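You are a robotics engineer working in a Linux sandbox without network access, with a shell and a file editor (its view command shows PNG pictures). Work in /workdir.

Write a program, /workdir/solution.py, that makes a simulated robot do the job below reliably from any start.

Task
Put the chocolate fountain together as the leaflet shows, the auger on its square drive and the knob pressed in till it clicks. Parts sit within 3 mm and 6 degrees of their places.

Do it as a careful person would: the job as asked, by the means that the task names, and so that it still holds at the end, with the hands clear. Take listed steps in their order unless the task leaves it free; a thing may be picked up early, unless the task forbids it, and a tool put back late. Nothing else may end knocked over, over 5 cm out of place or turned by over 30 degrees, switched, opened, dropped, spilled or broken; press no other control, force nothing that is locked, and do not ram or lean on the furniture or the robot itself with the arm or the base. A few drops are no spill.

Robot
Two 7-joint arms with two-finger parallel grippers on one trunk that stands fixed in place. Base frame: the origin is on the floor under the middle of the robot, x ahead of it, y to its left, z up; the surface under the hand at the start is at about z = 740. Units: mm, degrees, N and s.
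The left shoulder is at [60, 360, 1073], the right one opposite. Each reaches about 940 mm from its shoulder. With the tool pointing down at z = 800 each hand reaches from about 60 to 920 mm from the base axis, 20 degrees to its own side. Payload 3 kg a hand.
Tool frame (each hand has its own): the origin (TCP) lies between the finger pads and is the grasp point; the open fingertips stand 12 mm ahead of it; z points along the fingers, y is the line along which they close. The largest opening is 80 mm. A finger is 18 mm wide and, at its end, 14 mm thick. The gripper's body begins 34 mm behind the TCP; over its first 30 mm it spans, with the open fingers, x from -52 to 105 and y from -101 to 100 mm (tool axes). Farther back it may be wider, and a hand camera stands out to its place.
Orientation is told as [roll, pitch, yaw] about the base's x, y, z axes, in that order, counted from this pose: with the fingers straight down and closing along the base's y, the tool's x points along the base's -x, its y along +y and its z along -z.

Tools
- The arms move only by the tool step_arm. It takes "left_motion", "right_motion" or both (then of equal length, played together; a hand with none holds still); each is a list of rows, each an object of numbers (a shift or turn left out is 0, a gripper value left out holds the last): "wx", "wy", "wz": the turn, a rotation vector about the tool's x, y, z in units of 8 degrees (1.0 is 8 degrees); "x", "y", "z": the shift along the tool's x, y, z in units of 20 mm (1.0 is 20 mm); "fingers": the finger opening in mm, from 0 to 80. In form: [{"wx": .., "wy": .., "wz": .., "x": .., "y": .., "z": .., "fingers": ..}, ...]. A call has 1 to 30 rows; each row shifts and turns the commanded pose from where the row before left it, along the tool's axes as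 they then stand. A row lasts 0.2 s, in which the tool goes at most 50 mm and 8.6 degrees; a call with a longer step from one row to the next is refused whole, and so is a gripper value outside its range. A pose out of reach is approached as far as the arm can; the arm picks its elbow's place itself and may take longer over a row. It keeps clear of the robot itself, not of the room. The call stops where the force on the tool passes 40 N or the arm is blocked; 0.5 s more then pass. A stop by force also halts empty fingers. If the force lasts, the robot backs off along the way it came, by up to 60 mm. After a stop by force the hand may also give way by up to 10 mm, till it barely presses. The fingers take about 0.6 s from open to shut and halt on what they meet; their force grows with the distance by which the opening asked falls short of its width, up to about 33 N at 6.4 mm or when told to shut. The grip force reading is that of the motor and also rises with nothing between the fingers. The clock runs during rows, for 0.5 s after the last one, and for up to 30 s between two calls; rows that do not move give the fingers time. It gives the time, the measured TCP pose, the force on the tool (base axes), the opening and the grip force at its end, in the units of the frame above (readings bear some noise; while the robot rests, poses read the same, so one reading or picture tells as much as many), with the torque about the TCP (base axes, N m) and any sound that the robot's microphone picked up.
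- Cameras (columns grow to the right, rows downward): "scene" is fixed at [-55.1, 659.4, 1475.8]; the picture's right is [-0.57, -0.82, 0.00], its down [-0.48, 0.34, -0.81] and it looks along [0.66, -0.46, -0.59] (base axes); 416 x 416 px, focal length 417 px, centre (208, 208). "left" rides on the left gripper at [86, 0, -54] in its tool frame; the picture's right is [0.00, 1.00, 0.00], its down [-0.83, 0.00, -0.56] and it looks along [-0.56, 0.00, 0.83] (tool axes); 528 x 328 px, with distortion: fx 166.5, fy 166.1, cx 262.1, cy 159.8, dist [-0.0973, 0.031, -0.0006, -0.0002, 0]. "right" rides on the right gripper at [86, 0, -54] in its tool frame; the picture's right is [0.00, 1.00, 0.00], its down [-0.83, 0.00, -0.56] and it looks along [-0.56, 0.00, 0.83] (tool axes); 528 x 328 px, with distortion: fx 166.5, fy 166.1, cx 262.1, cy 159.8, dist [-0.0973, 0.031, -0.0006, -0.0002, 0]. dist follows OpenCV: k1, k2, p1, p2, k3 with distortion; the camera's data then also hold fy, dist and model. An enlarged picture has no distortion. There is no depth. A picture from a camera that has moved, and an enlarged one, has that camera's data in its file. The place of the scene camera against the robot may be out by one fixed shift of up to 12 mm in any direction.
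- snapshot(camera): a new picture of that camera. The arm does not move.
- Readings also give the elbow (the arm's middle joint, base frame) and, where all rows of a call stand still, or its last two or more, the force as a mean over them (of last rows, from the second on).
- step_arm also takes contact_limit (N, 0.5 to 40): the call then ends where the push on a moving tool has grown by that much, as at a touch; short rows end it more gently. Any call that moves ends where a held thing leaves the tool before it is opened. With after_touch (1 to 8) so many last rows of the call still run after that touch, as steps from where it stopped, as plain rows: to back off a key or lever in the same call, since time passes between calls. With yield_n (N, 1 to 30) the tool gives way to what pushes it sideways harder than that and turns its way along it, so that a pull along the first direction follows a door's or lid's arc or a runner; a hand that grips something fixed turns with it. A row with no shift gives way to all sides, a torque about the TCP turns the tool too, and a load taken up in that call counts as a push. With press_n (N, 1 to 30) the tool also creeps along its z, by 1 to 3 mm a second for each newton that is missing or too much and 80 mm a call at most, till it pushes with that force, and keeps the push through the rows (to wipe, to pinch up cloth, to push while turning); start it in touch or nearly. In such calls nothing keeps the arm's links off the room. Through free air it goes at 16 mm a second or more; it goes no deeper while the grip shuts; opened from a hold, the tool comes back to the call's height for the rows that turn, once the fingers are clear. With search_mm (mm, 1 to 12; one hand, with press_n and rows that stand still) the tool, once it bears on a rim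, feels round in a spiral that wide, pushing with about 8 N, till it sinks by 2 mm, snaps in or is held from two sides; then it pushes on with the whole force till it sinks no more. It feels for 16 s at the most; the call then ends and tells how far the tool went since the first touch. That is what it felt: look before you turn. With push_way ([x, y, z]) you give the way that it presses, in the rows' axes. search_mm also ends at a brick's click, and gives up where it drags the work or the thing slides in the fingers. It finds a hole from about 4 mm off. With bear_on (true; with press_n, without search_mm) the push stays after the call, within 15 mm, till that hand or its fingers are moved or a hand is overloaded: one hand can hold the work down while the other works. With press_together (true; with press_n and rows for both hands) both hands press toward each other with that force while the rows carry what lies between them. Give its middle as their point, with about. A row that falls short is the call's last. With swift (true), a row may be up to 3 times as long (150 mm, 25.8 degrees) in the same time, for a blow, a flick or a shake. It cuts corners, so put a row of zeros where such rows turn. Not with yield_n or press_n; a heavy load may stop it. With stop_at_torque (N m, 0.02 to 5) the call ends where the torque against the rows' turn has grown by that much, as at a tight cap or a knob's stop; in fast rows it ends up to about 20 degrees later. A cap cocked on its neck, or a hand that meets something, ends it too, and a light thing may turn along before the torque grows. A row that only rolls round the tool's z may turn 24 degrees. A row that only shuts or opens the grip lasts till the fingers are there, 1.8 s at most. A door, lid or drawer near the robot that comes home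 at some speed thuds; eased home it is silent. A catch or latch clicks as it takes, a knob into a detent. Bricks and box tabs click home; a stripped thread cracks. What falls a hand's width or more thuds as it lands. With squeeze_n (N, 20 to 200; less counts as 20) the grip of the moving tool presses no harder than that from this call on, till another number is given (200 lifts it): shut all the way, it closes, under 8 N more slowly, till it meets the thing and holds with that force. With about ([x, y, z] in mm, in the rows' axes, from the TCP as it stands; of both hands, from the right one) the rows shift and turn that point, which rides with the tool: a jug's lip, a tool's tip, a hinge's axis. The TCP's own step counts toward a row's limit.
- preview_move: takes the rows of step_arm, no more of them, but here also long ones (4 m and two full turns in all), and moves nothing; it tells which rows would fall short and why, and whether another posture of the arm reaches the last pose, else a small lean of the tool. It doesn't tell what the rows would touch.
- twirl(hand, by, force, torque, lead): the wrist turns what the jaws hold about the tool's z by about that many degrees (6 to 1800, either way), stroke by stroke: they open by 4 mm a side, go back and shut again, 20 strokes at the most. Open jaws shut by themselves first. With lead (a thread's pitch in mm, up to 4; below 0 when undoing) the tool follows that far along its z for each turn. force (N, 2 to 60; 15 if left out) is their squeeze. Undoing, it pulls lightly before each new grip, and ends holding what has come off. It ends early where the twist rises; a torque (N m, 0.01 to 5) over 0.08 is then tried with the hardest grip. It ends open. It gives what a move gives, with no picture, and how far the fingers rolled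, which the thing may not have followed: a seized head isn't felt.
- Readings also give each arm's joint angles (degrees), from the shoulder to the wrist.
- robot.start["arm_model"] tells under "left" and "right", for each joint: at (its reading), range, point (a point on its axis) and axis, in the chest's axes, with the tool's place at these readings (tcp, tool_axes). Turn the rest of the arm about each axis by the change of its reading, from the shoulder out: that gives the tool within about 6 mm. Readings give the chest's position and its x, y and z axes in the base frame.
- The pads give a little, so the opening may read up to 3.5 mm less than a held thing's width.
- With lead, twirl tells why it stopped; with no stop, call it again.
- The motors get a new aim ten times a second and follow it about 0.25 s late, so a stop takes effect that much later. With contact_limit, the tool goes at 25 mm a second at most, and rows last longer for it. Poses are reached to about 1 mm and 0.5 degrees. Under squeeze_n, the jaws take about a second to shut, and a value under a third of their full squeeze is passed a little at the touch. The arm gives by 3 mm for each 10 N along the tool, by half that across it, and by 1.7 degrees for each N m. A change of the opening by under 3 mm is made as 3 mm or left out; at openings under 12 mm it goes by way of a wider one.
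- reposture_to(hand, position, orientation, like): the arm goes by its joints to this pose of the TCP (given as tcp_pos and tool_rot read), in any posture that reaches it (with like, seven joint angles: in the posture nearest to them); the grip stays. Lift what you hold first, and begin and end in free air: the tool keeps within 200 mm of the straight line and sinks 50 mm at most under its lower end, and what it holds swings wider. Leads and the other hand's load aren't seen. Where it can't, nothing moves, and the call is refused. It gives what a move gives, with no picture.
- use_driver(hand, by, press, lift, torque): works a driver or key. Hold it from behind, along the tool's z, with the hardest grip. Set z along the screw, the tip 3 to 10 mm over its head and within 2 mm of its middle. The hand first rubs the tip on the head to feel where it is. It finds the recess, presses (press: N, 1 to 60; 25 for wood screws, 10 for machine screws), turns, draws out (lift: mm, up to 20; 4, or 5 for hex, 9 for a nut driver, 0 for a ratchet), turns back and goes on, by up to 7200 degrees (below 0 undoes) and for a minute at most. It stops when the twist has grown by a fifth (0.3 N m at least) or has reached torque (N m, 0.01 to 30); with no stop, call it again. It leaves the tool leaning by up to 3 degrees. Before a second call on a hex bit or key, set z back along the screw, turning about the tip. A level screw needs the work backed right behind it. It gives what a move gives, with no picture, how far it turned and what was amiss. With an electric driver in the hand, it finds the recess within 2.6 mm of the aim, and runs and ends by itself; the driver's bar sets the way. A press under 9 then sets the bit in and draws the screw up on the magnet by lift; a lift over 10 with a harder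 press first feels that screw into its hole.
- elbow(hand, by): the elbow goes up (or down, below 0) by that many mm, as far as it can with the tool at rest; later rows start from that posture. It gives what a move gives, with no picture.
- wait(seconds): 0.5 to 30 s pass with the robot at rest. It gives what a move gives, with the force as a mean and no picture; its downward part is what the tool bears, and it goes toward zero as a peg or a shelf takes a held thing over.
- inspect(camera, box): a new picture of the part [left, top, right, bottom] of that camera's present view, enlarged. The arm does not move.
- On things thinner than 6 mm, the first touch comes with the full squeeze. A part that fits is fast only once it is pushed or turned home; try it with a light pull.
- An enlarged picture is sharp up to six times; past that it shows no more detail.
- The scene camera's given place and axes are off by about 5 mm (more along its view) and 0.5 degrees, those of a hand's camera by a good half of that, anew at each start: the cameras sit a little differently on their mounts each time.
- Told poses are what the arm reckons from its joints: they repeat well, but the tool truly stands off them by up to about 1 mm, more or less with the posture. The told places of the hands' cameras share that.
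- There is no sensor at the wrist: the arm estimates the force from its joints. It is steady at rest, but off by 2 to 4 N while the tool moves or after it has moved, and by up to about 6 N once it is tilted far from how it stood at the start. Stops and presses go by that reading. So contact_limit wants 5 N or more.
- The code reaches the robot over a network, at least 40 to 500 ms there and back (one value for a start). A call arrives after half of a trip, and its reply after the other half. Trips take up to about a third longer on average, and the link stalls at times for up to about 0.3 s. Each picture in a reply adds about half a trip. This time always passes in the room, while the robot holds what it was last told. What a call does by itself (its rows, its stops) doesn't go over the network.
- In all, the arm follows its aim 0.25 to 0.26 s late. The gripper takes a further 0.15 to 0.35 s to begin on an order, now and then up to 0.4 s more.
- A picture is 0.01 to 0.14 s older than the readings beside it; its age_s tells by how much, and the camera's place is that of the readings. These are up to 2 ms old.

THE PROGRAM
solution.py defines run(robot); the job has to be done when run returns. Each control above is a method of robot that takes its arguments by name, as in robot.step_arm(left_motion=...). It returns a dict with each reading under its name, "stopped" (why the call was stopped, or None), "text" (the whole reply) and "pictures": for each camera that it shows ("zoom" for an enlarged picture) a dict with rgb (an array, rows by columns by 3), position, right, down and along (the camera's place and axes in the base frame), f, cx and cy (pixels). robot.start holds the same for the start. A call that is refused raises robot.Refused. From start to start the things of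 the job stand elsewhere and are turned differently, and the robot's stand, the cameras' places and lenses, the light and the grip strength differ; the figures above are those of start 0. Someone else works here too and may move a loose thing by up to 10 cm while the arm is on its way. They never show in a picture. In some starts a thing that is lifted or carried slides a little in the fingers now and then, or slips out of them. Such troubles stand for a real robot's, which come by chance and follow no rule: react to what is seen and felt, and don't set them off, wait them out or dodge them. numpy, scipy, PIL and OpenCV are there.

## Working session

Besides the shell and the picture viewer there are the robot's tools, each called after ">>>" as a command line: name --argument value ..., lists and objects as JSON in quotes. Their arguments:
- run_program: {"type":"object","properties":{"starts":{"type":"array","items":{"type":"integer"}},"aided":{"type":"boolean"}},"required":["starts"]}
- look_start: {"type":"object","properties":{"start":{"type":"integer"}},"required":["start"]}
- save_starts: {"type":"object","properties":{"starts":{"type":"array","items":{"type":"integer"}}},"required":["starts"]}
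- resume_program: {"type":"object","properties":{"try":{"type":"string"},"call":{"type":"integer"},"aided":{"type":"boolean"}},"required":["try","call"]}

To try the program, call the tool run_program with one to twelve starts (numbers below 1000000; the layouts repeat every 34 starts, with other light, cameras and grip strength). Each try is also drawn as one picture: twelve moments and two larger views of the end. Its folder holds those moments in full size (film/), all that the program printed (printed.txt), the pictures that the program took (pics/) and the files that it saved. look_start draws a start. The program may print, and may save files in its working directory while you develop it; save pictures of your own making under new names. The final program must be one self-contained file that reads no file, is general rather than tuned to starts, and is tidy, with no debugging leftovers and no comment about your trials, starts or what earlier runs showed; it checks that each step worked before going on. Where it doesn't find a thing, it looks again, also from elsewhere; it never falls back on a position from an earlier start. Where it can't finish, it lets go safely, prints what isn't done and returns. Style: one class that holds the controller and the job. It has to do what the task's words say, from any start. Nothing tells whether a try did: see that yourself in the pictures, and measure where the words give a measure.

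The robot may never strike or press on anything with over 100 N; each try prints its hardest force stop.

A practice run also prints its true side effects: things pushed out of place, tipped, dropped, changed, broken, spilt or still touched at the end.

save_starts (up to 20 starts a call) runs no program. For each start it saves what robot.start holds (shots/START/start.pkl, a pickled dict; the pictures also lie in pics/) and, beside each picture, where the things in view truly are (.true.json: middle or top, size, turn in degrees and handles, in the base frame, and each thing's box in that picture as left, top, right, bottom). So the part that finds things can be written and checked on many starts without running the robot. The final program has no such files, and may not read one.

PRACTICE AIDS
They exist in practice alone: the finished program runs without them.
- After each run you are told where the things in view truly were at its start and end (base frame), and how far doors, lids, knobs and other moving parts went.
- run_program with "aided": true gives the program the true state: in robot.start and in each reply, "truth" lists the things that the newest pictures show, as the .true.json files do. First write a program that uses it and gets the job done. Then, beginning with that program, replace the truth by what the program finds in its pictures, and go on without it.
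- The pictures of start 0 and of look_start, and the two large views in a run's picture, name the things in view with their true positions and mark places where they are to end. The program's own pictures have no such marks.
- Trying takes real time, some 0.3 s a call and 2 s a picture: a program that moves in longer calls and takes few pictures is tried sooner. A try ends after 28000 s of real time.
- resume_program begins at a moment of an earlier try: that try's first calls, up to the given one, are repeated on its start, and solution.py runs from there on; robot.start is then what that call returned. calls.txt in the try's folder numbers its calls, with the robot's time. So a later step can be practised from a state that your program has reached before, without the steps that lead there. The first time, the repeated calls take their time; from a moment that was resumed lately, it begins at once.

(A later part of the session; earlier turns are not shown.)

>>> run_program --starts '[154,155,156,157,158,159,170,171,172,173,174,175]' --aided false

```text
start 154: the program ran to its end; ended at 548 s after 303 calls; force stops 0; side effects: none; picture: runs/045_start154/film.png
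truly, at the start (base frame, mm): fountain base middle [626.0, 1.0, 778.0], turned -82.0 degrees; fountain basin middle [578.0, 277.0, 757.0], turned 35.0 degrees; auger middle [778.0, 108.0, 837.0], turned -91.0 degrees; fountain column middle [741.0, -160.0, 824.0], turned -171.0 degrees; large fountain tier middle [534.0, -205.0, 756.0], turned 112.0 degrees; middle fountain tier middle [810.0, -376.0, 756.0], turned -136.0 degrees; small fountain tier middle [627.0, -387.0, 756.0], turned -180.0 degrees; fountain crown middle [793.0, 263.0, 753.0], turned -69.0 degrees; crown knob middle [793.0, 401.0, 751.0], turned 38.0 degrees; knob stand middle [765.0, 345.0, 750.0], turned -90.0 degrees; auger stand middle [778.0, 108.0, 761.0], turned -91.0 degrees
truly, at the end (base frame, mm): fountain base middle [626.0, 1.0, 778.0], turned -82.0 degrees; fountain basin middle [626.0, 0.0, 807.0], turned 20.0 degrees; fountain column middle [625.0, 0.0, 878.0], turned -156.0 degrees; large fountain tier middle [626.0, 0.0, 850.0], turned 127.0 degrees; middle fountain tier middle [625.0, -1.0, 888.0], turned -92.0 degrees; small fountain tier middle [626.0, -1.0, 924.0], turned -120.0 degrees; fountain crown middle [625.0, 1.0, 966.0], turned -69.0 degrees; crown knob middle [625.0, 1.0, 977.0], turned 58.0 degrees
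Trouble: the large tier slipped out of the fingers
Trouble: the middle tier isn't where it was
The fountain is put together.

start 155: the program ran to its end; ended at 452 s after 269 calls; force stops 0; side effects: none; picture: runs/045_start155/film.png
truly, at the start (base frame, mm): fountain base middle [570.0, 34.0, 778.0], turned -174.0 degrees; fountain basin middle [487.0, 251.0, 757.0], turned -106.0 degrees; auger middle [774.0, 90.0, 837.0], turned -72.0 degrees; fountain column middle [781.0, -144.0, 824.0], turned 18.0 degrees; large fountain tier middle [507.0, -155.0, 756.0], turned 2.0 degrees; middle fountain tier middle [924.0, -285.0, 756.0], turned -17.0 degrees; small fountain tier middle [679.0, -361.0, 756.0], turned 68.0 degrees; fountain crown middle [668.0, 219.0, 753.0], turned -61.0 degrees; crown knob middle [651.0, 364.0, 751.0], turned -111.0 degrees; knob stand middle [765.0, 345.0, 750.0], turned -90.0 degrees; auger stand middle [774.0, 90.0, 761.0], turned -72.0 degrees; leaflet middle [950.0, 296.0, 873.0], turned -90.0 degrees
truly, at the end (base frame, mm): fountain base middle [570.0, 34.0, 778.0], turned -174.0 degrees; fountain basin middle [569.0, 35.0, 807.0], turned -122.0 degrees; auger middle [570.0, 34.0, 869.0], turned -84.0 degrees; fountain column middle [569.0, 34.0, 878.0], turned 48.0 degrees; large fountain tier middle [570.0, 34.0, 850.0], turned 4.0 degrees; middle fountain tier middle [568.0, 35.0, 888.0], turned 71.0 degrees; small fountain tier middle [569.0, 35.0, 924.0], turned 113.0 degrees; fountain crown middle [569.0, 35.0, 966.0], turned -75.0 degrees; crown knob middle [569.0, 35.0, 977.0], turned 91.0 degrees
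The fountain is put together.

start 156: the program ran to its end; ended at 488 s after 285 calls; force stops 0; side effects: none; picture: runs/045_start156/film.png
truly, at the start (base frame, mm): fountain base middle [603.0, -47.0, 778.0], turned 173.0 degrees; fountain basin middle [538.0, 196.0, 757.0], turned 31.0 degrees; auger middle [786.0, 94.0, 837.0], turned -65.0 degrees; fountain column middle [857.0, -370.0, 824.0], turned 20.0 degrees; large fountain tier middle [655.0, -255.0, 756.0], turned 169.0 degrees; middle fountain tier middle [885.0, -231.0, 756.0], turned 92.0 degrees; small fountain tier middle [659.0, -456.0, 756.0], turned 53.0 degrees; fountain crown middle [787.0, -107.0, 753.0], turned 129.0 degrees; crown knob middle [754.0, 239.0, 751.0], turned -10.0 degrees; auger stand middle [786.0, 94.0, 761.0], turned -65.0 degrees; knob stand middle [791.0, 275.0, 750.0], turned -122.0 degrees
truly, at the end (base frame, mm): fountain base middle [603.0, -47.0, 778.0], turned 173.0 degrees; fountain basin middle [603.0, -46.0, 807.0], turned 18.0 degrees; auger middle [603.0, -46.0, 869.0], turned -97.0 degrees; fountain column middle [603.0, -45.0, 878.0], turned 51.0 degrees; large fountain tier middle [603.0, -45.0, 850.0], turned -174.0 degrees; middle fountain tier middle [603.0, -45.0, 888.0], turned -178.0 degrees; small fountain tier middle [602.0, -45.0, 924.0], turned 98.0 degrees; fountain crown middle [603.0, -46.0, 966.0], turned 54.0 degrees; crown knob middle [603.0, -46.0, 977.0], turned 124.0 degrees
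The fountain is put together.

start 157: the program ran to its end; ended at 482 s after 287 calls; force stops 0; side effects: none; picture: runs/045_start157/film.png
truly, at the start (base frame, mm): fountain base middle [606.0, 65.0, 778.0], turned 14.0 degrees; fountain basin middle [610.0, 305.0, 757.0], turned -84.0 degrees; auger middle [783.0, 196.0, 837.0], turned -72.0 degrees; fountain column middle [865.0, -54.0, 824.0], turned 171.0 degrees; large fountain tier middle [579.0, -184.0, 756.0], turned 37.0 degrees; middle fountain tier middle [784.0, -222.0, 756.0], turned 88.0 degrees; small fountain tier middle [577.0, -417.0, 756.0], turned -2.0 degrees; fountain crown middle [797.0, 39.0, 753.0], turned 134.0 degrees; crown knob middle [764.0, 341.0, 751.0], turned 151.0 degrees; knob stand middle [765.0, 395.0, 750.0], turned -90.0 degrees; auger stand middle [783.0, 196.0, 761.0], turned -72.0 degrees
truly, at the end (base frame, mm): fountain base middle [606.0, 65.0, 778.0], turned 14.0 degrees; fountain basin middle [606.0, 64.0, 807.0], turned -114.0 degrees; fountain column middle [606.0, 64.0, 878.0], turned -144.0 degrees; large fountain tier middle [605.0, 65.0, 850.0], turned 52.0 degrees; middle fountain tier middle [606.0, 64.0, 888.0], turned 118.0 degrees; small fountain tier middle [606.0, 64.0, 924.0], turned 103.0 degrees; fountain crown middle [606.0, 65.0, 966.0], turned 134.0 degrees; crown knob middle [606.0, 65.0, 977.0], turned 59.0 degrees
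Trouble: the knob slipped out of the fingers
The fountain is put together.

start 158: the program ran to its end; ended at 791 s after 360 calls; force stops 0; side effects: none; picture: runs/045_start158/film.png
truly, at the start (base frame, mm): fountain base middle [636.0, -37.0, 778.0], turned 1.0 degrees; fountain basin middle [571.0, 294.0, 757.0], turned -8.0 degrees; auger middle [794.0, 72.0, 837.0], turned -102.0 degrees; fountain column middle [742.0, -176.0, 824.0], turned -44.0 degrees; large fountain tier middle [470.0, -241.0, 756.0], turned -158.0 degrees; middle fountain tier middle [924.0, -283.0, 756.0], turned -40.0 degrees; small fountain tier middle [564.0, -473.0, 756.0], turned 151.0 degrees; fountain crown middle [668.0, 127.0, 753.0], turned -101.0 degrees; crown knob middle [817.0, 367.0, 751.0], turned -168.0 degrees; auger stand middle [794.0, 72.0, 761.0], turned -102.0 degrees; knob stand middle [765.0, 295.0, 750.0], turned -90.0 degrees; leaflet middle [954.0, 220.0, 873.0], turned -90.0 degrees
truly, at the end (base frame, mm): fountain base middle [636.0, -37.0, 778.0], turned 1.0 degrees; fountain basin middle [636.0, -37.0, 807.0], turned -38.0 degrees; fountain column middle [637.0, -37.0, 878.0], turned -23.0 degrees; large fountain tier middle [637.0, -38.0, 850.0], turned -132.0 degrees; middle fountain tier middle [637.0, -37.0, 888.0], turned 56.0 degrees; small fountain tier middle [637.0, -37.0, 924.0], turned -162.0 degrees; fountain crown middle [637.0, -37.0, 966.0], turned -51.0 degrees; crown knob middle [637.0, -37.0, 977.0], turned -100.0 degrees
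Trouble: the small tier slipped out of the fingers
Trouble: the knob slipped out of the fingers
Trouble: the knob slipped out of the fingers
The fountain is put together.

start 159: the program ran to its end; ended at 485 s after 298 calls; force stops 0; side effects: none; picture: runs/045_start159/film.png
truly, at the start (base frame, mm): fountain base middle [601.0, -90.0, 778.0], turned -8.0 degrees; fountain basin middle [540.0, 191.0, 757.0], turned 119.0 degrees; auger middle [720.0, 167.0, 837.0], turned -93.0 degrees; fountain column middle [798.0, -441.0, 824.0], turned -38.0 degrees; large fountain tier middle [562.0, -286.0, 756.0], turned 76.0 degrees; middle fountain tier middle [883.0, -216.0, 756.0], turned -156.0 degrees; small fountain tier middle [495.0, -453.0, 756.0], turned 27.0 degrees; fountain crown middle [821.0, 144.0, 753.0], turned -116.0 degrees; crown knob middle [763.0, 253.0, 751.0], turned -179.0 degrees; auger stand middle [720.0, 167.0, 761.0], turned -93.0 degrees; knob stand middle [759.0, 297.0, 750.0], turned -85.0 degrees; leaflet middle [1004.0, 220.0, 873.0], turned -90.0 degrees
truly, at the end (base frame, mm): fountain base middle [601.0, -90.0, 778.0], turned -8.0 degrees; fountain basin middle [601.0, -90.0, 807.0], turned 106.0 degrees; auger middle [601.0, -90.0, 869.0], turned -98.0 degrees; fountain column middle [601.0, -89.0, 878.0], turned -8.0 degrees; large fountain tier middle [600.0, -89.0, 850.0], turned 76.0 degrees; middle fountain tier middle [600.0, -89.0, 888.0], turned -79.0 degrees; small fountain tier middle [601.0, -89.0, 924.0], turned 65.0 degrees; fountain crown middle [600.0, -88.0, 966.0], turned -176.0 degrees; crown knob middle [600.0, -88.0, 977.0], turned 124.0 degrees
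Trouble: the small tier slipped out of the fingers
The fountain is put together.

start 170: the program ran to its end; ended at 536 s after 308 calls; force stops 0; side effects: none; picture: runs/045_start170/film.png
truly, at the start (base frame, mm): fountain base middle [611.0, 76.0, 778.0], turned -92.0 degrees; fountain basin middle [594.0, 355.0, 757.0], turned 166.0 degrees; auger middle [789.0, 203.0, 837.0], turned -83.0 degrees; fountain column middle [779.0, -116.0, 824.0], turned -67.0 degrees; large fountain tier middle [477.0, -110.0, 756.0], turned 92.0 degrees; middle fountain tier middle [765.0, -271.0, 756.0], turned -149.0 degrees; small fountain tier middle [562.0, -349.0, 756.0], turned 20.0 degrees; fountain crown middle [791.0, -1.0, 753.0], turned 52.0 degrees; crown knob middle [748.0, 486.0, 751.0], turned -163.0 degrees; auger stand middle [789.0, 203.0, 761.0], turned -83.0 degrees; knob stand middle [765.0, 395.0, 750.0], turned -90.0 degrees
truly, at the end (base frame, mm): fountain base middle [611.0, 76.0, 778.0], turned -92.0 degrees; fountain basin middle [611.0, 75.0, 807.0], turned 137.0 degrees; auger middle [611.0, 76.0, 869.0], turned -92.0 degrees; fountain column middle [611.0, 75.0, 878.0], turned -62.0 degrees; large fountain tier middle [611.0, 75.0, 850.0], turned 107.0 degrees; middle fountain tier middle [611.0, 75.0, 888.0], turned -103.0 degrees; small fountain tier middle [611.0, 75.0, 924.0], turned -10.0 degrees; fountain crown middle [611.0, 75.0, 966.0], turned -48.0 degrees; crown knob middle [611.0, 75.0, 977.0], turned 57.0 degrees
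Trouble: the crown slipped out of the fingers
The fountain is put together.

start 171: the program ran to its end; ended at 503 s after 288 calls; force stops 0; side effects: none; picture: runs/045_start171/film.png
truly, at the start (base frame, mm): fountain base middle [651.0, -120.0, 778.0], turned -92.0 degrees; fountain basin middle [467.0, 127.0, 757.0], turned -21.0 degrees; auger middle [750.0, 35.0, 837.0], turned -77.0 degrees; fountain column middle [803.0, -180.0, 824.0], turned -80.0 degrees; large fountain tier middle [455.0, -237.0, 756.0], turned 63.0 degrees; middle fountain tier middle [925.0, -291.0, 756.0], turned -123.0 degrees; small fountain tier middle [682.0, -442.0, 756.0], turned 105.0 degrees; fountain crown middle [655.0, 163.0, 753.0], turned -15.0 degrees; crown knob middle [782.0, 340.0, 751.0], turned -126.0 degrees; knob stand middle [727.0, 299.0, 750.0], turned -103.0 degrees; auger stand middle [750.0, 35.0, 761.0], turned -77.0 degrees; leaflet middle [949.0, 183.0, 873.0], turned -89.0 degrees
truly, at the end (base frame, mm): fountain base middle [651.0, -120.0, 778.0], turned -92.0 degrees; fountain basin middle [651.0, -120.0, 807.0], turned -50.0 degrees; auger middle [651.0, -119.0, 869.0], turned -92.0 degrees; fountain column middle [650.0, -120.0, 878.0], turned -66.0 degrees; large fountain tier middle [651.0, -120.0, 850.0], turned 156.0 degrees; middle fountain tier middle [651.0, -120.0, 888.0], turned -48.0 degrees; small fountain tier middle [650.0, -120.0, 924.0], turned 119.0 degrees; fountain crown middle [651.0, -119.0, 966.0], turned 75.0 degrees; crown knob middle [651.0, -119.0, 977.0], turned 78.0 degrees
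The fountain is put together.

start 172: the program ran to its end; ended at 570 s after 337 calls; force stops 0; side effects: none; picture: runs/045_start172/film.png
truly, at the start (base frame, mm): fountain base middle [534.0, 6.0, 778.0], turned 90.0 degrees; fountain basin middle [602.0, 213.0, 757.0], turned -80.0 degrees; auger middle [761.0, 180.0, 837.0], turned -93.0 degrees; fountain column middle [872.0, -72.0, 824.0], turned -10.0 degrees; large fountain tier middle [615.0, -175.0, 756.0], turned -95.0 degrees; middle fountain tier middle [843.0, -219.0, 756.0], turned 122.0 degrees; small fountain tier middle [682.0, -334.0, 756.0], turned -154.0 degrees; fountain crown middle [678.0, 369.0, 753.0], turned 86.0 degrees; crown knob middle [785.0, 268.0, 751.0], turned -74.0 degrees; knob stand middle [765.0, 345.0, 750.0], turned -90.0 degrees; auger stand middle [761.0, 180.0, 761.0], turned -93.0 degrees; leaflet middle [944.0, 308.0, 873.0], turned -91.0 degrees
truly, at the end (base frame, mm): fountain base middle [534.0, 6.0, 778.0], turned 90.0 degrees; fountain basin middle [534.0, 5.0, 807.0], turned -90.0 degrees; fountain column middle [533.0, 5.0, 878.0], turned 50.0 degrees; large fountain tier middle [533.0, 5.0, 850.0], turned -20.0 degrees; middle fountain tier middle [533.0, 5.0, 888.0], turned 142.0 degrees; small fountain tier middle [533.0, 5.0, 924.0], turned -109.0 degrees; fountain crown middle [534.0, 5.0, 966.0], turned 45.0 degrees; crown knob middle [534.0, 5.0, 977.0], turned 124.0 degrees
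Trouble: the large tier slipped out of the fingers
Trouble: the middle tier slipped out of the fingers
Trouble: the crown slipped out of the fingers
The fountain is put together.

start 173: the program ran to its end; ended at 542 s after 323 calls; force stops 0; side effects: none; picture: runs/045_start173/film.png
truly, at the start (base frame, mm): fountain base middle [672.0, -72.0, 778.0], turned -86.0 degrees; fountain basin middle [542.0, 156.0, 757.0], turned 169.0 degrees; auger middle [785.0, 87.0, 837.0], turned -74.0 degrees; fountain column middle [825.0, -138.0, 824.0], turned -170.0 degrees; large fountain tier middle [546.0, -252.0, 756.0], turned 170.0 degrees; middle fountain tier middle [815.0, -293.0, 756.0], turned -27.0 degrees; small fountain tier middle [599.0, -422.0, 756.0], turned 131.0 degrees; fountain crown middle [761.0, 186.0, 753.0], turned -80.0 degrees; crown knob middle [690.0, 106.0, 751.0], turned 0.0 degrees; auger stand middle [785.0, 87.0, 761.0], turned -74.0 degrees; knob stand middle [765.0, 295.0, 750.0], turned -90.0 degrees; leaflet middle [951.0, 234.0, 873.0], turned -90.0 degrees
truly, at the end (base frame, mm): fountain base middle [663.0, 9.0, 778.0], turned -87.0 degrees; fountain basin middle [663.0, 8.0, 807.0], turned 155.0 degrees; auger middle [663.0, 8.0, 869.0], turned -87.0 degrees; fountain column middle [663.0, 7.0, 878.0], turned -155.0 degrees; large fountain tier middle [663.0, 8.0, 850.0], turned -146.0 degrees; middle fountain tier middle [662.0, 8.0, 888.0], turned 0.0 degrees; small fountain tier middle [662.0, 7.0, 924.0], turned -128.0 degrees; fountain crown middle [663.0, 8.0, 966.0], turned -46.0 degrees; crown knob middle [663.0, 8.0, 977.0], turned -56.0 degrees
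Trouble: the right camera's views of the base disagree
The fountain is put together.

start 174: the program ran to its end; ended at 512 s after 277 calls; force stops 0; side effects: none; picture: runs/045_start174/film.png
truly, at the start (base frame, mm): fountain base middle [549.0, 24.0, 778.0], turned -95.0 degrees; fountain basin middle [579.0, 285.0, 757.0], turned 74.0 degrees; auger middle [763.0, 132.0, 837.0], turned -67.0 degrees; fountain column middle [833.0, -310.0, 824.0], turned 161.0 degrees; large fountain tier middle [677.0, -177.0, 756.0], turned -146.0 degrees; middle fountain tier middle [886.0, -177.0, 756.0], turned 32.0 degrees; small fountain tier middle [718.0, -462.0, 756.0], turned 105.0 degrees; fountain crown middle [782.0, -35.0, 753.0], turned -92.0 degrees; crown knob middle [770.0, 393.0, 751.0], turned -102.0 degrees; knob stand middle [765.0, 295.0, 750.0], turned -90.0 degrees; auger stand middle [763.0, 132.0, 761.0], turned -67.0 degrees; leaflet middle [954.0, 220.0, 873.0], turned -90.0 degrees
truly, at the end (base frame, mm): fountain base middle [549.0, 24.0, 778.0], turned -95.0 degrees; fountain basin middle [549.0, 24.0, 807.0], turned 59.0 degrees; auger middle [549.0, 24.0, 869.0], turned -95.0 degrees; fountain column middle [548.0, 24.0, 878.0], turned -153.0 degrees; large fountain tier middle [549.0, 24.0, 850.0], turned -115.0 degrees; middle fountain tier middle [548.0, 24.0, 888.0], turned 107.0 degrees; small fountain tier middle [549.0, 24.0, 924.0], turned 166.0 degrees; fountain crown middle [548.0, 25.0, 966.0], turned -91.0 degrees; crown knob middle [548.0, 25.0, 977.0], turned 123.0 degrees
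The fountain is put together.

start 175: the program ran to its end; ended at 478 s after 287 calls; force stops 0; side effects: none; picture: runs/045_start175/film.png
truly, at the start (base frame, mm): fountain base middle [557.0, -4.0, 778.0], turned 95.0 degrees; fountain basin middle [498.0, 243.0, 757.0], turned -177.0 degrees; auger middle [701.0, 182.0, 837.0], turned -90.0 degrees; fountain column middle [724.0, 18.0, 824.0], turned -159.0 degrees; large fountain tier middle [599.0, -216.0, 756.0], turned -127.0 degrees; middle fountain tier middle [796.0, -231.0, 756.0], turned 162.0 degrees; small fountain tier middle [695.0, -436.0, 756.0], turned -79.0 degrees; fountain crown middle [830.0, -74.0, 753.0], turned -123.0 degrees; crown knob middle [773.0, 423.0, 751.0], turned 105.0 degrees; auger stand middle [701.0, 182.0, 761.0], turned -90.0 degrees; knob stand middle [765.0, 345.0, 750.0], turned -90.0 degrees
truly, at the end (base frame, mm): fountain base middle [557.0, -4.0, 778.0], turned 95.0 degrees; fountain basin middle [557.0, -4.0, 807.0], turned 154.0 degrees; auger middle [556.0, -4.0, 869.0], turned -83.0 degrees; fountain column middle [556.0, -4.0, 878.0], turned -159.0 degrees; large fountain tier middle [555.0, -3.0, 850.0], turned -113.0 degrees; middle fountain tier middle [556.0, -4.0, 888.0], turned 177.0 degrees; small fountain tier middle [556.0, -3.0, 924.0], turned -49.0 degrees; fountain crown middle [556.0, -3.0, 966.0], turned -78.0 degrees; crown knob middle [556.0, -3.0, 977.0], turned 76.0 degrees
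The fountain is put together.
```

View /workdir/runs/045_start173/film.png

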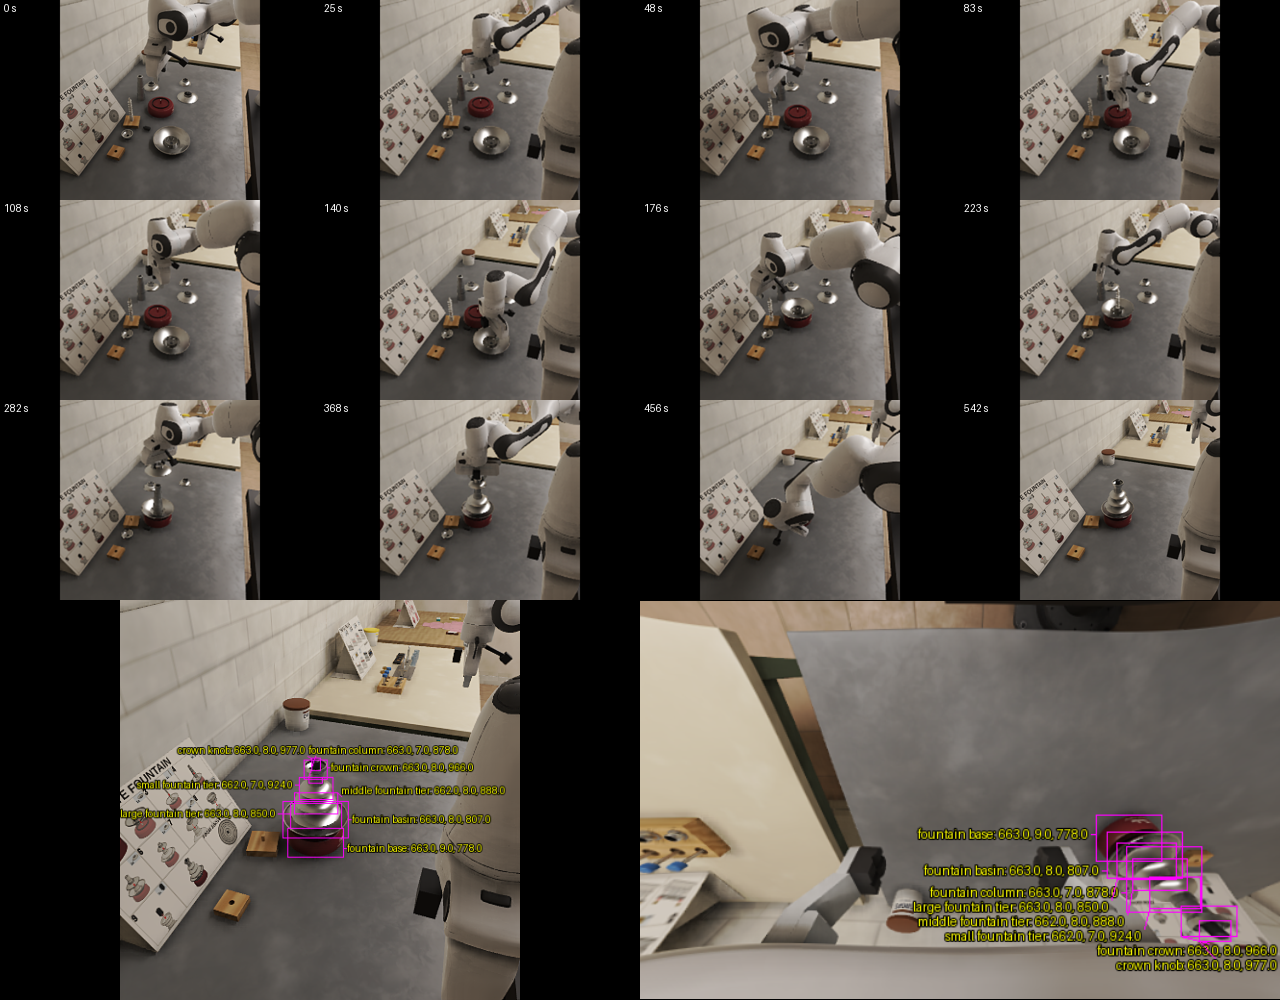

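```bash
cd /workdir; ls runs/045_start173 | head -20; cat runs/045_start173/printed.txt | head -20; sed -n 40,100p runs/045_start173/calls.txt | cut -c1-200
```

```text
calls.txt
film
film.png
pics
printed.txt
solution.py
Trouble: the right camera's views of the base disagree
The fountain is put together.
40 42.7 s inspect
41 44.8 s step_arm
42 44.9 s snapshot
43 45.3 s inspect
44 48.4 s step_arm
45 48.5 s snapshot
46 52.7 s step_arm
47 56.7 s step_arm
48 56.8 s snapshot
49 59.2 s step_arm
50 59.3 s snapshot
51 61.6 s step_arm
52 61.7 s snapshot
53 64.1 s step_arm
54 64.2 s snapshot
55 66.7 s step_arm
56 66.8 s snapshot
57 69.2 s step_arm
58 69.2 s snapshot
59 71.7 s step_arm
60 71.9 s snapshot
61 72.2 s inspect
62 75.0 s step_arm
63 77.8 s step_arm
64 77.9 s inspect
65 79.7 s step_arm
66 79.8 s inspect
67 83.3 s step_arm
68 83.4 s inspect
69 86.0 s step_arm
70 86.1 s inspect
71 88.4 s step_arm
72 89.5 s elbow
73 89.6 s inspect
74 92.9 s step_arm
75 93.9 s elbow
76 95.0 s elbow
77 95.1 s inspect
78 95.4 s inspect
79 100.5 s step_arm
80 104.1 s step_arm
81 107.8 s step_arm
82 107.9 s inspect
83 109.8 s step_arm
84 109.9 s inspect
85 113.4 s step_arm
86 114.7 s elbow
87 114.8 s inspect
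88 117.4 s step_arm
89 117.5 s inspect
90 119.7 s step_arm
91 120.8 s elbow
92 121.8 s elbow
93 122.0 s inspect
94 125.3 s step_arm
95 126.4 s elbow
96 126.5 s inspect
97 126.8 s inspect
98 132.5 s step_arm
99 136.1 s step_arm
100 140.2 s step_arm
```

>>> run_program --starts '[24,25,26,27,28,29,30,31,32,33]' --aided false

```text
start 24: the program ran to its end; ended at 505 s after 308 calls; force stops 0; side effects: none; picture: runs/046_start24/film.png
truly, at the start (base frame, mm): fountain base middle [604.0, 14.0, 778.0], turned -96.0 degrees; fountain basin middle [611.0, 336.0, 757.0], turned 79.0 degrees; auger middle [753.0, 98.0, 837.0], turned -82.0 degrees; fountain column middle [780.0, -3.0, 824.0], turned 106.0 degrees; large fountain tier middle [598.0, -234.0, 756.0], turned -175.0 degrees; middle fountain tier middle [941.0, -264.0, 756.0], turned -14.0 degrees; small fountain tier middle [744.0, -132.0, 756.0], turned 1.0 degrees; fountain crown middle [774.0, 193.0, 753.0], turned 92.0 degrees; crown knob middle [562.0, 144.0, 751.0], turned 84.0 degrees; auger stand middle [753.0, 98.0, 761.0], turned -82.0 degrees; knob stand middle [765.0, 345.0, 750.0], turned -90.0 degrees
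truly, at the end (base frame, mm): fountain base middle [604.0, 14.0, 778.0], turned -96.0 degrees; fountain basin middle [604.0, 13.0, 807.0], turned 49.0 degrees; auger middle [604.0, 14.0, 869.0], turned -96.0 degrees; fountain column middle [603.0, 13.0, 878.0], turned 107.0 degrees; large fountain tier middle [604.0, 13.0, 850.0], turned -168.0 degrees; middle fountain tier middle [603.0, 13.0, 888.0], turned 77.0 degrees; small fountain tier middle [603.0, 13.0, 924.0], turned 17.0 degrees; fountain crown middle [603.0, 13.0, 966.0], turned 122.0 degrees; crown knob middle [407.0, 212.0, 751.0], turned 54.0 degrees
Trouble: the knob isn't where it was
Trouble: no free way for the right arm
Trouble: no free way for the right arm
Trouble: no free way for the right arm
Trouble: no free way for the right arm
Trouble: no free way for the right arm
Trouble: no free way for the right arm
Trouble: no free way for the right arm
Trouble: no free way for the right arm
Trouble: no free way for the right arm
Trouble: no free way for the right arm
Trouble: no free way for the right arm
Trouble: no free way for the right arm
Not done: knob not in place.

start 25: the program ran to its end; ended at 712 s after 357 calls; force stops 0; side effects: none; picture: runs/046_start25/film.png
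truly, at the start (base frame, mm): fountain base middle [617.0, 88.0, 778.0], turned -22.0 degrees; fountain basin middle [512.0, 365.0, 757.0], turned 119.0 degrees; auger middle [724.0, 248.0, 837.0], turned -91.0 degrees; fountain column middle [784.0, -9.0, 824.0], turned -8.0 degrees; large fountain tier middle [629.0, -122.0, 756.0], turned -87.0 degrees; middle fountain tier middle [829.0, -154.0, 756.0], turned -168.0 degrees; small fountain tier middle [634.0, -307.0, 756.0], turned -80.0 degrees; fountain crown middle [811.0, 362.0, 753.0], turned -95.0 degrees; crown knob middle [683.0, 350.0, 751.0], turned -165.0 degrees; auger stand middle [724.0, 248.0, 761.0], turned -91.0 degrees; knob stand middle [692.0, 411.0, 750.0], turned -119.0 degrees; leaflet middle [954.0, 370.0, 873.0], turned -90.0 degrees
truly, at the end (base frame, mm): fountain base middle [617.0, 88.0, 778.0], turned -22.0 degrees; fountain basin middle [617.0, 87.0, 807.0], turned 89.0 degrees; auger middle [617.0, 88.0, 869.0], turned -112.0 degrees; fountain column middle [617.0, 87.0, 878.0], turned 7.0 degrees; large fountain tier middle [616.0, 86.0, 850.0], turned -72.0 degrees; middle fountain tier middle [617.0, 87.0, 888.0], turned -138.0 degrees; small fountain tier middle [617.0, 86.0, 924.0], turned 106.0 degrees; fountain crown middle [616.0, 86.0, 966.0], turned -127.0 degrees; crown knob middle [616.0, 86.0, 977.0], turned -81.0 degrees
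Trouble: the small tier slipped out of the fingers
Trouble: the small tier slipped out of the fingers
The fountain is put together.

start 26: the program ran to its end; ended at 579 s after 340 calls; force stops 0; side effects: none; picture: runs/046_start26/film.png
truly, at the start (base frame, mm): fountain base middle [612.0, 52.0, 778.0], turned 72.0 degrees; fountain basin middle [600.0, 285.0, 757.0], turned -161.0 degrees; auger middle [780.0, 143.0, 837.0], turned -65.0 degrees; fountain column middle [778.0, -27.0, 824.0], turned 40.0 degrees; large fountain tier middle [584.0, -193.0, 756.0], turned -176.0 degrees; middle fountain tier middle [777.0, -164.0, 756.0], turned -91.0 degrees; small fountain tier middle [645.0, -343.0, 756.0], turned -1.0 degrees; fountain crown middle [793.0, 282.0, 753.0], turned -65.0 degrees; crown knob middle [775.0, 456.0, 751.0], turned 107.0 degrees; knob stand middle [781.0, 402.0, 750.0], turned -66.0 degrees; auger stand middle [780.0, 143.0, 761.0], turned -65.0 degrees
truly, at the end (base frame, mm): fountain base middle [612.0, 52.0, 778.0], turned 72.0 degrees; fountain basin middle [613.0, 51.0, 807.0], turned -161.0 degrees; auger middle [613.0, 51.0, 869.0], turned -108.0 degrees; fountain column middle [614.0, 51.0, 878.0], turned 41.0 degrees; large fountain tier middle [613.0, 50.0, 850.0], turned -161.0 degrees; middle fountain tier middle [613.0, 50.0, 888.0], turned -74.0 degrees; small fountain tier middle [614.0, 51.0, 924.0], turned 29.0 degrees; fountain crown middle [614.0, 51.0, 966.0], turned -101.0 degrees; crown knob middle [614.0, 51.0, 977.0], turned 98.0 degrees
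Trouble: the basin slipped out of the fingers
Trouble: the column slipped out of the fingers
The fountain is put together.

start 27: the program ran to its end; ended at 484 s after 291 calls; force stops 0; side effects: none; picture: runs/046_start27/film.png
truly, at the start (base frame, mm): fountain base middle [527.0, -36.0, 778.0], turned -99.0 degrees; fountain basin middle [558.0, 264.0, 757.0], turned -49.0 degrees; auger middle [781.0, 184.0, 837.0], turned -61.0 degrees; fountain column middle [675.0, -5.0, 824.0], turned -117.0 degrees; large fountain tier middle [866.0, -163.0, 756.0], turned 85.0 degrees; middle fountain tier middle [824.0, 6.0, 756.0], turned -32.0 degrees; small fountain tier middle [686.0, -232.0, 756.0], turned 39.0 degrees; fountain crown middle [761.0, 307.0, 753.0], turned -69.0 degrees; crown knob middle [767.0, 456.0, 751.0], turned 126.0 degrees; knob stand middle [770.0, 405.0, 750.0], turned -98.0 degrees; auger stand middle [781.0, 184.0, 761.0], turned -61.0 degrees; leaflet middle [954.0, 320.0, 873.0], turned -90.0 degrees
truly, at the end (base frame, mm): fountain base middle [527.0, -36.0, 778.0], turned -99.0 degrees; fountain basin middle [527.0, -36.0, 807.0], turned -79.0 degrees; auger middle [526.0, -36.0, 869.0], turned -100.0 degrees; fountain column middle [526.0, -36.0, 878.0], turned -116.0 degrees; large fountain tier middle [526.0, -36.0, 850.0], turned 145.0 degrees; middle fountain tier middle [526.0, -36.0, 888.0], turned -92.0 degrees; small fountain tier middle [526.0, -35.0, 924.0], turned 54.0 degrees; fountain crown middle [526.0, -35.0, 966.0], turned -144.0 degrees; crown knob middle [526.0, -35.0, 977.0], turned 63.0 degrees
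The fountain is put together.

start 28: the program ran to its end; ended at 327 s after 200 calls; force stops 0; side effects: none; picture: runs/046_start28/film.png
truly, at the start (base frame, mm): fountain base middle [659.0, 21.0, 778.0], turned 70.0 degrees; fountain basin middle [548.0, 257.0, 757.0], turned -172.0 degrees; auger middle [793.0, 268.0, 837.0], turned -93.0 degrees; fountain column middle [853.0, -118.0, 824.0], turned -80.0 degrees; large fountain tier middle [615.0, -187.0, 756.0], turned 174.0 degrees; middle fountain tier middle [894.0, -304.0, 756.0], turned -46.0 degrees; small fountain tier middle [540.0, -383.0, 756.0], turned 43.0 degrees; fountain crown middle [857.0, -10.0, 753.0], turned 89.0 degrees; crown knob middle [694.0, 399.0, 751.0], turned -91.0 degrees; auger stand middle [793.0, 268.0, 761.0], turned -93.0 degrees; knob stand middle [815.0, 395.0, 750.0], turned -90.0 degrees
truly, at the end (base frame, mm): fountain base middle [659.0, 21.0, 778.0], turned 70.0 degrees; fountain basin middle [659.0, 21.0, 807.0], turned 173.0 degrees; auger middle [659.0, 21.0, 869.0], turned -110.0 degrees; fountain column middle [659.0, 20.0, 878.0], turned -65.0 degrees; large fountain tier middle [659.0, 19.0, 850.0], turned 159.0 degrees; middle fountain tier middle [660.0, 20.0, 888.0], turned 42.0 degrees; small fountain tier middle [659.0, 21.0, 924.0], turned -2.0 degrees; fountain crown middle [857.0, -10.0, 753.0], turned 89.0 degrees; crown knob middle [694.0, 399.0, 751.0], turned -91.0 degrees
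Trouble: no room to take the crown
Trouble: no room to take the crown
Trouble: no room to take the crown
Trouble: no room to take the crown
Trouble: no room to take the crown
Trouble: no room to take the crown
Trouble: no room to take the crown
Trouble: no room to take the crown
Trouble: no room to take the crown
Trouble: no room to take the crown
Not done: crown, knob not in place.

start 29: the program ran to its end; ended at 483 s after 297 calls; force stops 0; side effects: none; picture: runs/046_start29/film.png
truly, at the start (base frame, mm): fountain base middle [582.0, 3.0, 778.0], turned -154.0 degrees; fountain basin middle [628.0, 227.0, 757.0], turned -87.0 degrees; auger middle [795.0, 155.0, 837.0], turned -88.0 degrees; fountain column middle [781.0, -213.0, 824.0], turned -24.0 degrees; large fountain tier middle [496.0, -212.0, 756.0], turned 29.0 degrees; middle fountain tier middle [889.0, -45.0, 756.0], turned -93.0 degrees; small fountain tier middle [719.0, -453.0, 756.0], turned -77.0 degrees; fountain crown middle [788.0, 246.0, 753.0], turned -79.0 degrees; crown knob middle [699.0, 363.0, 751.0], turned -22.0 degrees; knob stand middle [765.0, 345.0, 750.0], turned -90.0 degrees; auger stand middle [795.0, 155.0, 761.0], turned -88.0 degrees; leaflet middle [950.0, 282.0, 873.0], turned -90.0 degrees
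truly, at the end (base frame, mm): fountain base middle [582.0, 3.0, 778.0], turned -154.0 degrees; fountain basin middle [583.0, 2.0, 807.0], turned -102.0 degrees; fountain column middle [583.0, 1.0, 878.0], turned -10.0 degrees; large fountain tier middle [583.0, 2.0, 850.0], turned 57.0 degrees; middle fountain tier middle [583.0, 1.0, 888.0], turned -32.0 degrees; small fountain tier middle [583.0, 1.0, 924.0], turned -31.0 degrees; fountain crown middle [582.0, 2.0, 966.0], turned -64.0 degrees; crown knob middle [582.0, 2.0, 977.0], turned 148.0 degrees
Trouble: the knob isn't where it was
The fountain is put together.

start 30: the program ran to its end; ended at 547 s after 335 calls; force stops 0; side effects: none; picture: runs/046_start30/film.png
truly, at the start (base frame, mm): fountain base middle [578.0, 177.0, 778.0], turned 88.0 degrees; fountain basin middle [466.0, 398.0, 757.0], turned 77.0 degrees; auger middle [771.0, 114.0, 837.0], turned -57.0 degrees; fountain column middle [820.0, -7.0, 824.0], turned 20.0 degrees; large fountain tier middle [542.0, -50.0, 756.0], turned 92.0 degrees; middle fountain tier middle [913.0, -138.0, 756.0], turned 80.0 degrees; small fountain tier middle [697.0, -147.0, 756.0], turned 80.0 degrees; fountain crown middle [757.0, 261.0, 753.0], turned -92.0 degrees; crown knob middle [829.0, 421.0, 751.0], turned 114.0 degrees; auger stand middle [771.0, 114.0, 761.0], turned -57.0 degrees
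truly, at the end (base frame, mm): fountain base middle [511.0, 105.0, 778.0], turned 89.0 degrees; fountain basin middle [511.0, 106.0, 807.0], turned 48.0 degrees; auger middle [511.0, 105.0, 869.0], turned -91.0 degrees; fountain column middle [511.0, 106.0, 878.0], turned 80.0 degrees; large fountain tier middle [510.0, 106.0, 850.0], turned 96.0 degrees; middle fountain tier middle [510.0, 106.0, 888.0], turned 170.0 degrees; small fountain tier middle [510.0, 106.0, 924.0], turned 110.0 degrees; fountain crown middle [511.0, 106.0, 966.0], turned -107.0 degrees; crown knob middle [511.0, 106.0, 977.0], turned 122.0 degrees
Trouble: the right camera's views of the base disagree
The fountain is put together.

start 31: the program ran to its end; ended at 448 s after 246 calls; force stops 0; side effects: none; picture: runs/046_start31/film.png
truly, at the start (base frame, mm): fountain base middle [630.0, 33.0, 778.0], turned -99.0 degrees; fountain basin middle [493.0, 292.0, 757.0], turned 170.0 degrees; auger middle [787.0, 134.0, 837.0], turned -98.0 degrees; fountain column middle [776.0, -107.0, 824.0], turned 67.0 degrees; large fountain tier middle [492.0, -208.0, 756.0], turned 108.0 degrees; middle fountain tier middle [921.0, -129.0, 756.0], turned 127.0 degrees; small fountain tier middle [766.0, -299.0, 756.0], turned -154.0 degrees; fountain crown middle [797.0, 232.0, 753.0], turned -79.0 degrees; crown knob middle [797.0, 17.0, 751.0], turned -82.0 degrees; auger stand middle [787.0, 134.0, 761.0], turned -98.0 degrees; knob stand middle [765.0, 345.0, 750.0], turned -90.0 degrees; leaflet middle [954.0, 270.0, 873.0], turned -90.0 degrees
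truly, at the end (base frame, mm): fountain base middle [630.0, 33.0, 778.0], turned -99.0 degrees; fountain basin middle [629.0, 33.0, 807.0], turned 140.0 degrees; auger middle [630.0, 33.0, 869.0], turned -98.0 degrees; fountain column middle [630.0, 33.0, 878.0], turned 82.0 degrees; large fountain tier middle [630.0, 33.0, 850.0], turned 138.0 degrees; middle fountain tier middle [630.0, 33.0, 888.0], turned 53.0 degrees; small fountain tier middle [631.0, 33.0, 924.0], turned -123.0 degrees; fountain crown middle [630.0, 33.0, 966.0], turned -139.0 degrees; crown knob middle [797.0, 17.0, 751.0], turned -82.0 degrees
Trouble: the basin isn't where it was
Trouble: the large tier hung on the column
Trouble: no room to take the knob
Trouble: no room to take the knob
Trouble: no room to take the knob
Trouble: no room to take the knob
Trouble: no room to take the knob
Trouble: no room to take the knob
Trouble: no room to take the knob
Trouble: no room to take the knob
Trouble: no room to take the knob
Trouble: no room to take the knob
Not done: knob not in place.

start 32: the program ran to its end; ended at 549 s after 310 calls; force stops 0; side effects: none; picture: runs/046_start32/film.png
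truly, at the start (base frame, mm): fountain base middle [650.0, 36.0, 778.0], turned 1.0 degrees; fountain basin middle [591.0, 306.0, 757.0], turned -145.0 degrees; auger middle [783.0, 179.0, 837.0], turned -82.0 degrees; fountain column middle [794.0, -415.0, 824.0], turned -112.0 degrees; large fountain tier middle [575.0, -194.0, 756.0], turned -83.0 degrees; middle fountain tier middle [799.0, -160.0, 756.0], turned -76.0 degrees; small fountain tier middle [546.0, -412.0, 756.0], turned 167.0 degrees; fountain crown middle [845.0, 5.0, 753.0], turned -63.0 degrees; crown knob middle [810.0, 396.0, 751.0], turned -7.0 degrees; auger stand middle [783.0, 179.0, 761.0], turned -82.0 degrees; knob stand middle [807.0, 353.0, 750.0], turned -94.0 degrees
truly, at the end (base frame, mm): fountain base middle [650.0, 36.0, 778.0], turned 1.0 degrees; fountain basin middle [651.0, 37.0, 807.0], turned 125.0 degrees; auger middle [650.0, 36.0, 869.0], turned -87.0 degrees; fountain column middle [651.0, 37.0, 878.0], turned -81.0 degrees; large fountain tier middle [650.0, 37.0, 850.0], turned -66.0 degrees; middle fountain tier middle [650.0, 36.0, 888.0], turned -35.0 degrees; small fountain tier middle [651.0, 37.0, 924.0], turned -72.0 degrees; fountain crown middle [650.0, 37.0, 966.0], turned -91.0 degrees; crown knob middle [810.0, 396.0, 751.0], turned -7.0 degrees
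Trouble: the basin slipped out of the fingers
Trouble: the basin isn't seen to sit home
Trouble: the crown slipped out of the fingers
Trouble: the crown isn't where it was
Trouble: no room to take the knob
Trouble: no room to take the knob
Trouble: no room to take the knob
Trouble: no room to take the knob
Trouble: no room to take the knob
Trouble: no room to take the knob
Trouble: no room to take the knob
Trouble: no room to take the knob
Trouble: no room to take the knob
Trouble: no room to take the knob
Not done: knob not in place.

start 33: the program ran to its end; ended at 590 s after 328 calls; force stops 0; side effects: none; picture: runs/046_start33/film.png
truly, at the start (base frame, mm): fountain base middle [639.0, 44.0, 778.0], turned -174.0 degrees; fountain basin middle [620.0, 347.0, 757.0], turned 112.0 degrees; auger middle [810.0, 177.0, 837.0], turned -116.0 degrees; fountain column middle [831.0, -83.0, 824.0], turned 146.0 degrees; large fountain tier middle [559.0, -144.0, 756.0], turned 1.0 degrees; middle fountain tier middle [830.0, -243.0, 756.0], turned -79.0 degrees; small fountain tier middle [687.0, -342.0, 756.0], turned -90.0 degrees; fountain crown middle [820.0, 58.0, 753.0], turned -97.0 degrees; crown knob middle [837.0, 279.0, 751.0], turned 82.0 degrees; auger stand middle [810.0, 177.0, 761.0], turned -116.0 degrees; knob stand middle [815.0, 395.0, 750.0], turned -90.0 degrees
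truly, at the end (base frame, mm): fountain base middle [639.0, 44.0, 778.0], turned -174.0 degrees; fountain basin middle [638.0, 43.0, 807.0], turned 82.0 degrees; auger middle [639.0, 43.0, 869.0], turned -174.0 degrees; fountain column middle [639.0, 43.0, 878.0], turned 161.0 degrees; large fountain tier middle [639.0, 43.0, 850.0], turned 25.0 degrees; middle fountain tier middle [639.0, 43.0, 888.0], turned -34.0 degrees; small fountain tier middle [639.0, 43.0, 924.0], turned -60.0 degrees; fountain crown middle [639.0, 44.0, 966.0], turned 2.0 degrees; crown knob middle [639.0, 44.0, 977.0], turned -123.0 degrees
Trouble: the knob slipped out of the fingers
The fountain is put together.
```

```bash
cd /workdir; cat build.sh lg.sh mkres.py; ls; ls shots | tr '\n' ' '
```

```text
#!/bin/bash
# usage: build.sh [mainfile]  (dev build with logging)
cd /workdir; cat src/*.py dbg.py ${1:-m_all.py} > solution.py; python3 -c "import ast;ast.parse(open('solution.py').read())"
#!/bin/bash
# lg.sh run [from-pattern] : log from pattern on
awk -v p="${2:-PLAN}" '$0~p{f=1} f' /workdir/runs/$1/log.txt | grep -vE '^(  File|    [a-z~ ^]|Traceback|>> park)' | cut -c1-200
# mkres.py rundir mainfile : build with the state that this run ended in
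import sys,pickle,numpy as np,subprocess,glob
S=pickle.load(open(sys.argv[1]+'/log.pkl','rb'))['state']
P=pickle.load(open('/workdir/shots/%s/start.pkl'%sys.argv[1].split('start')[-1],'rb'))
def pl(x):
    if isinstance(x,dict): return {k:pl(v) for k,v in x.items()}
    if isinstance(x,np.ndarray): return x.tolist()
    if isinstance(x,(list,set,tuple)): return [pl(v) for v in x]
    if isinstance(x,np.generic): return x.item()
    return x
for p in P['pictures'].values(): p['rgb']=None
P={k:v for k,v in P.items() if k not in('text','truth')}
open('/tmp/m_res.py','w').write('STATE=%r\nSTART=%r\n'%(pl(S),pl(P))+'''
_init=Fountain.__init__
def _init2(self,robot):
    now=robot.start
    for p in START['pictures'].values(): p['rgb']=np.zeros((328,528,3),np.uint8)
    robot.start=START; _init(self,robot); self.reading=now
    for h in SIDE: self.yaw[h]=self.pose_for(h,self.tool(h))[5]
Fountain.__init__=_init2
'''+open(sys.argv[2]).read())
subprocess.run(['/workdir/build.sh','/tmp/m_res.py'])
build.sh
cal0.npy
cal0.py
dbg.py
e1.py
e2.py
e3.py
e4.py
ed.py
elb.py
elb2.py
final.sh
fk.py
lay.py
layouts.txt
lg.sh
lib0.py
m1.py
m2.py
m3.py
m4.py
m5.py
m_all.py
m_emu.py
m_emu2.py
m_emu3.py
meas.py
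mk.sh
mkres.py
mock.py
mont.py
off.py
outc.py
ov.py
pic.py
pics
qs.py
runs
shots
show.py
slips.py
sm.sh
solution.py
src
start0
t_110.py
t_all.py
t_aug.py
t_cr.py
t_cr2.py
t_cr3.py
t_cr4.py
t_cr5.py
t_cr6.py
t_cr7.py
t_d2.py
t_dark.py
t_exp.py
t_fall.py
t_fit.py
t_ho.py
t_hung.py
t_id.py
t_inv.py
t_k.py
t_k2.py
t_knob.py
t_knob2.py
t_knob3.py
t_leaf.py
t_perch.py
t_plan.py
t_push.py
t_refit.py
t_reg.py
t_route.py
t_shift.py
t_sunk.py
t_sweep.py
t_top.py
t_tub.py
t_v.py
t_var.py
t_why.py
vis0.py
xs.py
0 1 10 11 110 111 115 12 13 136 139 14 15 16 17 18 19 2 20 21 22 23 24 3 4 5 6 7 8 9 
```

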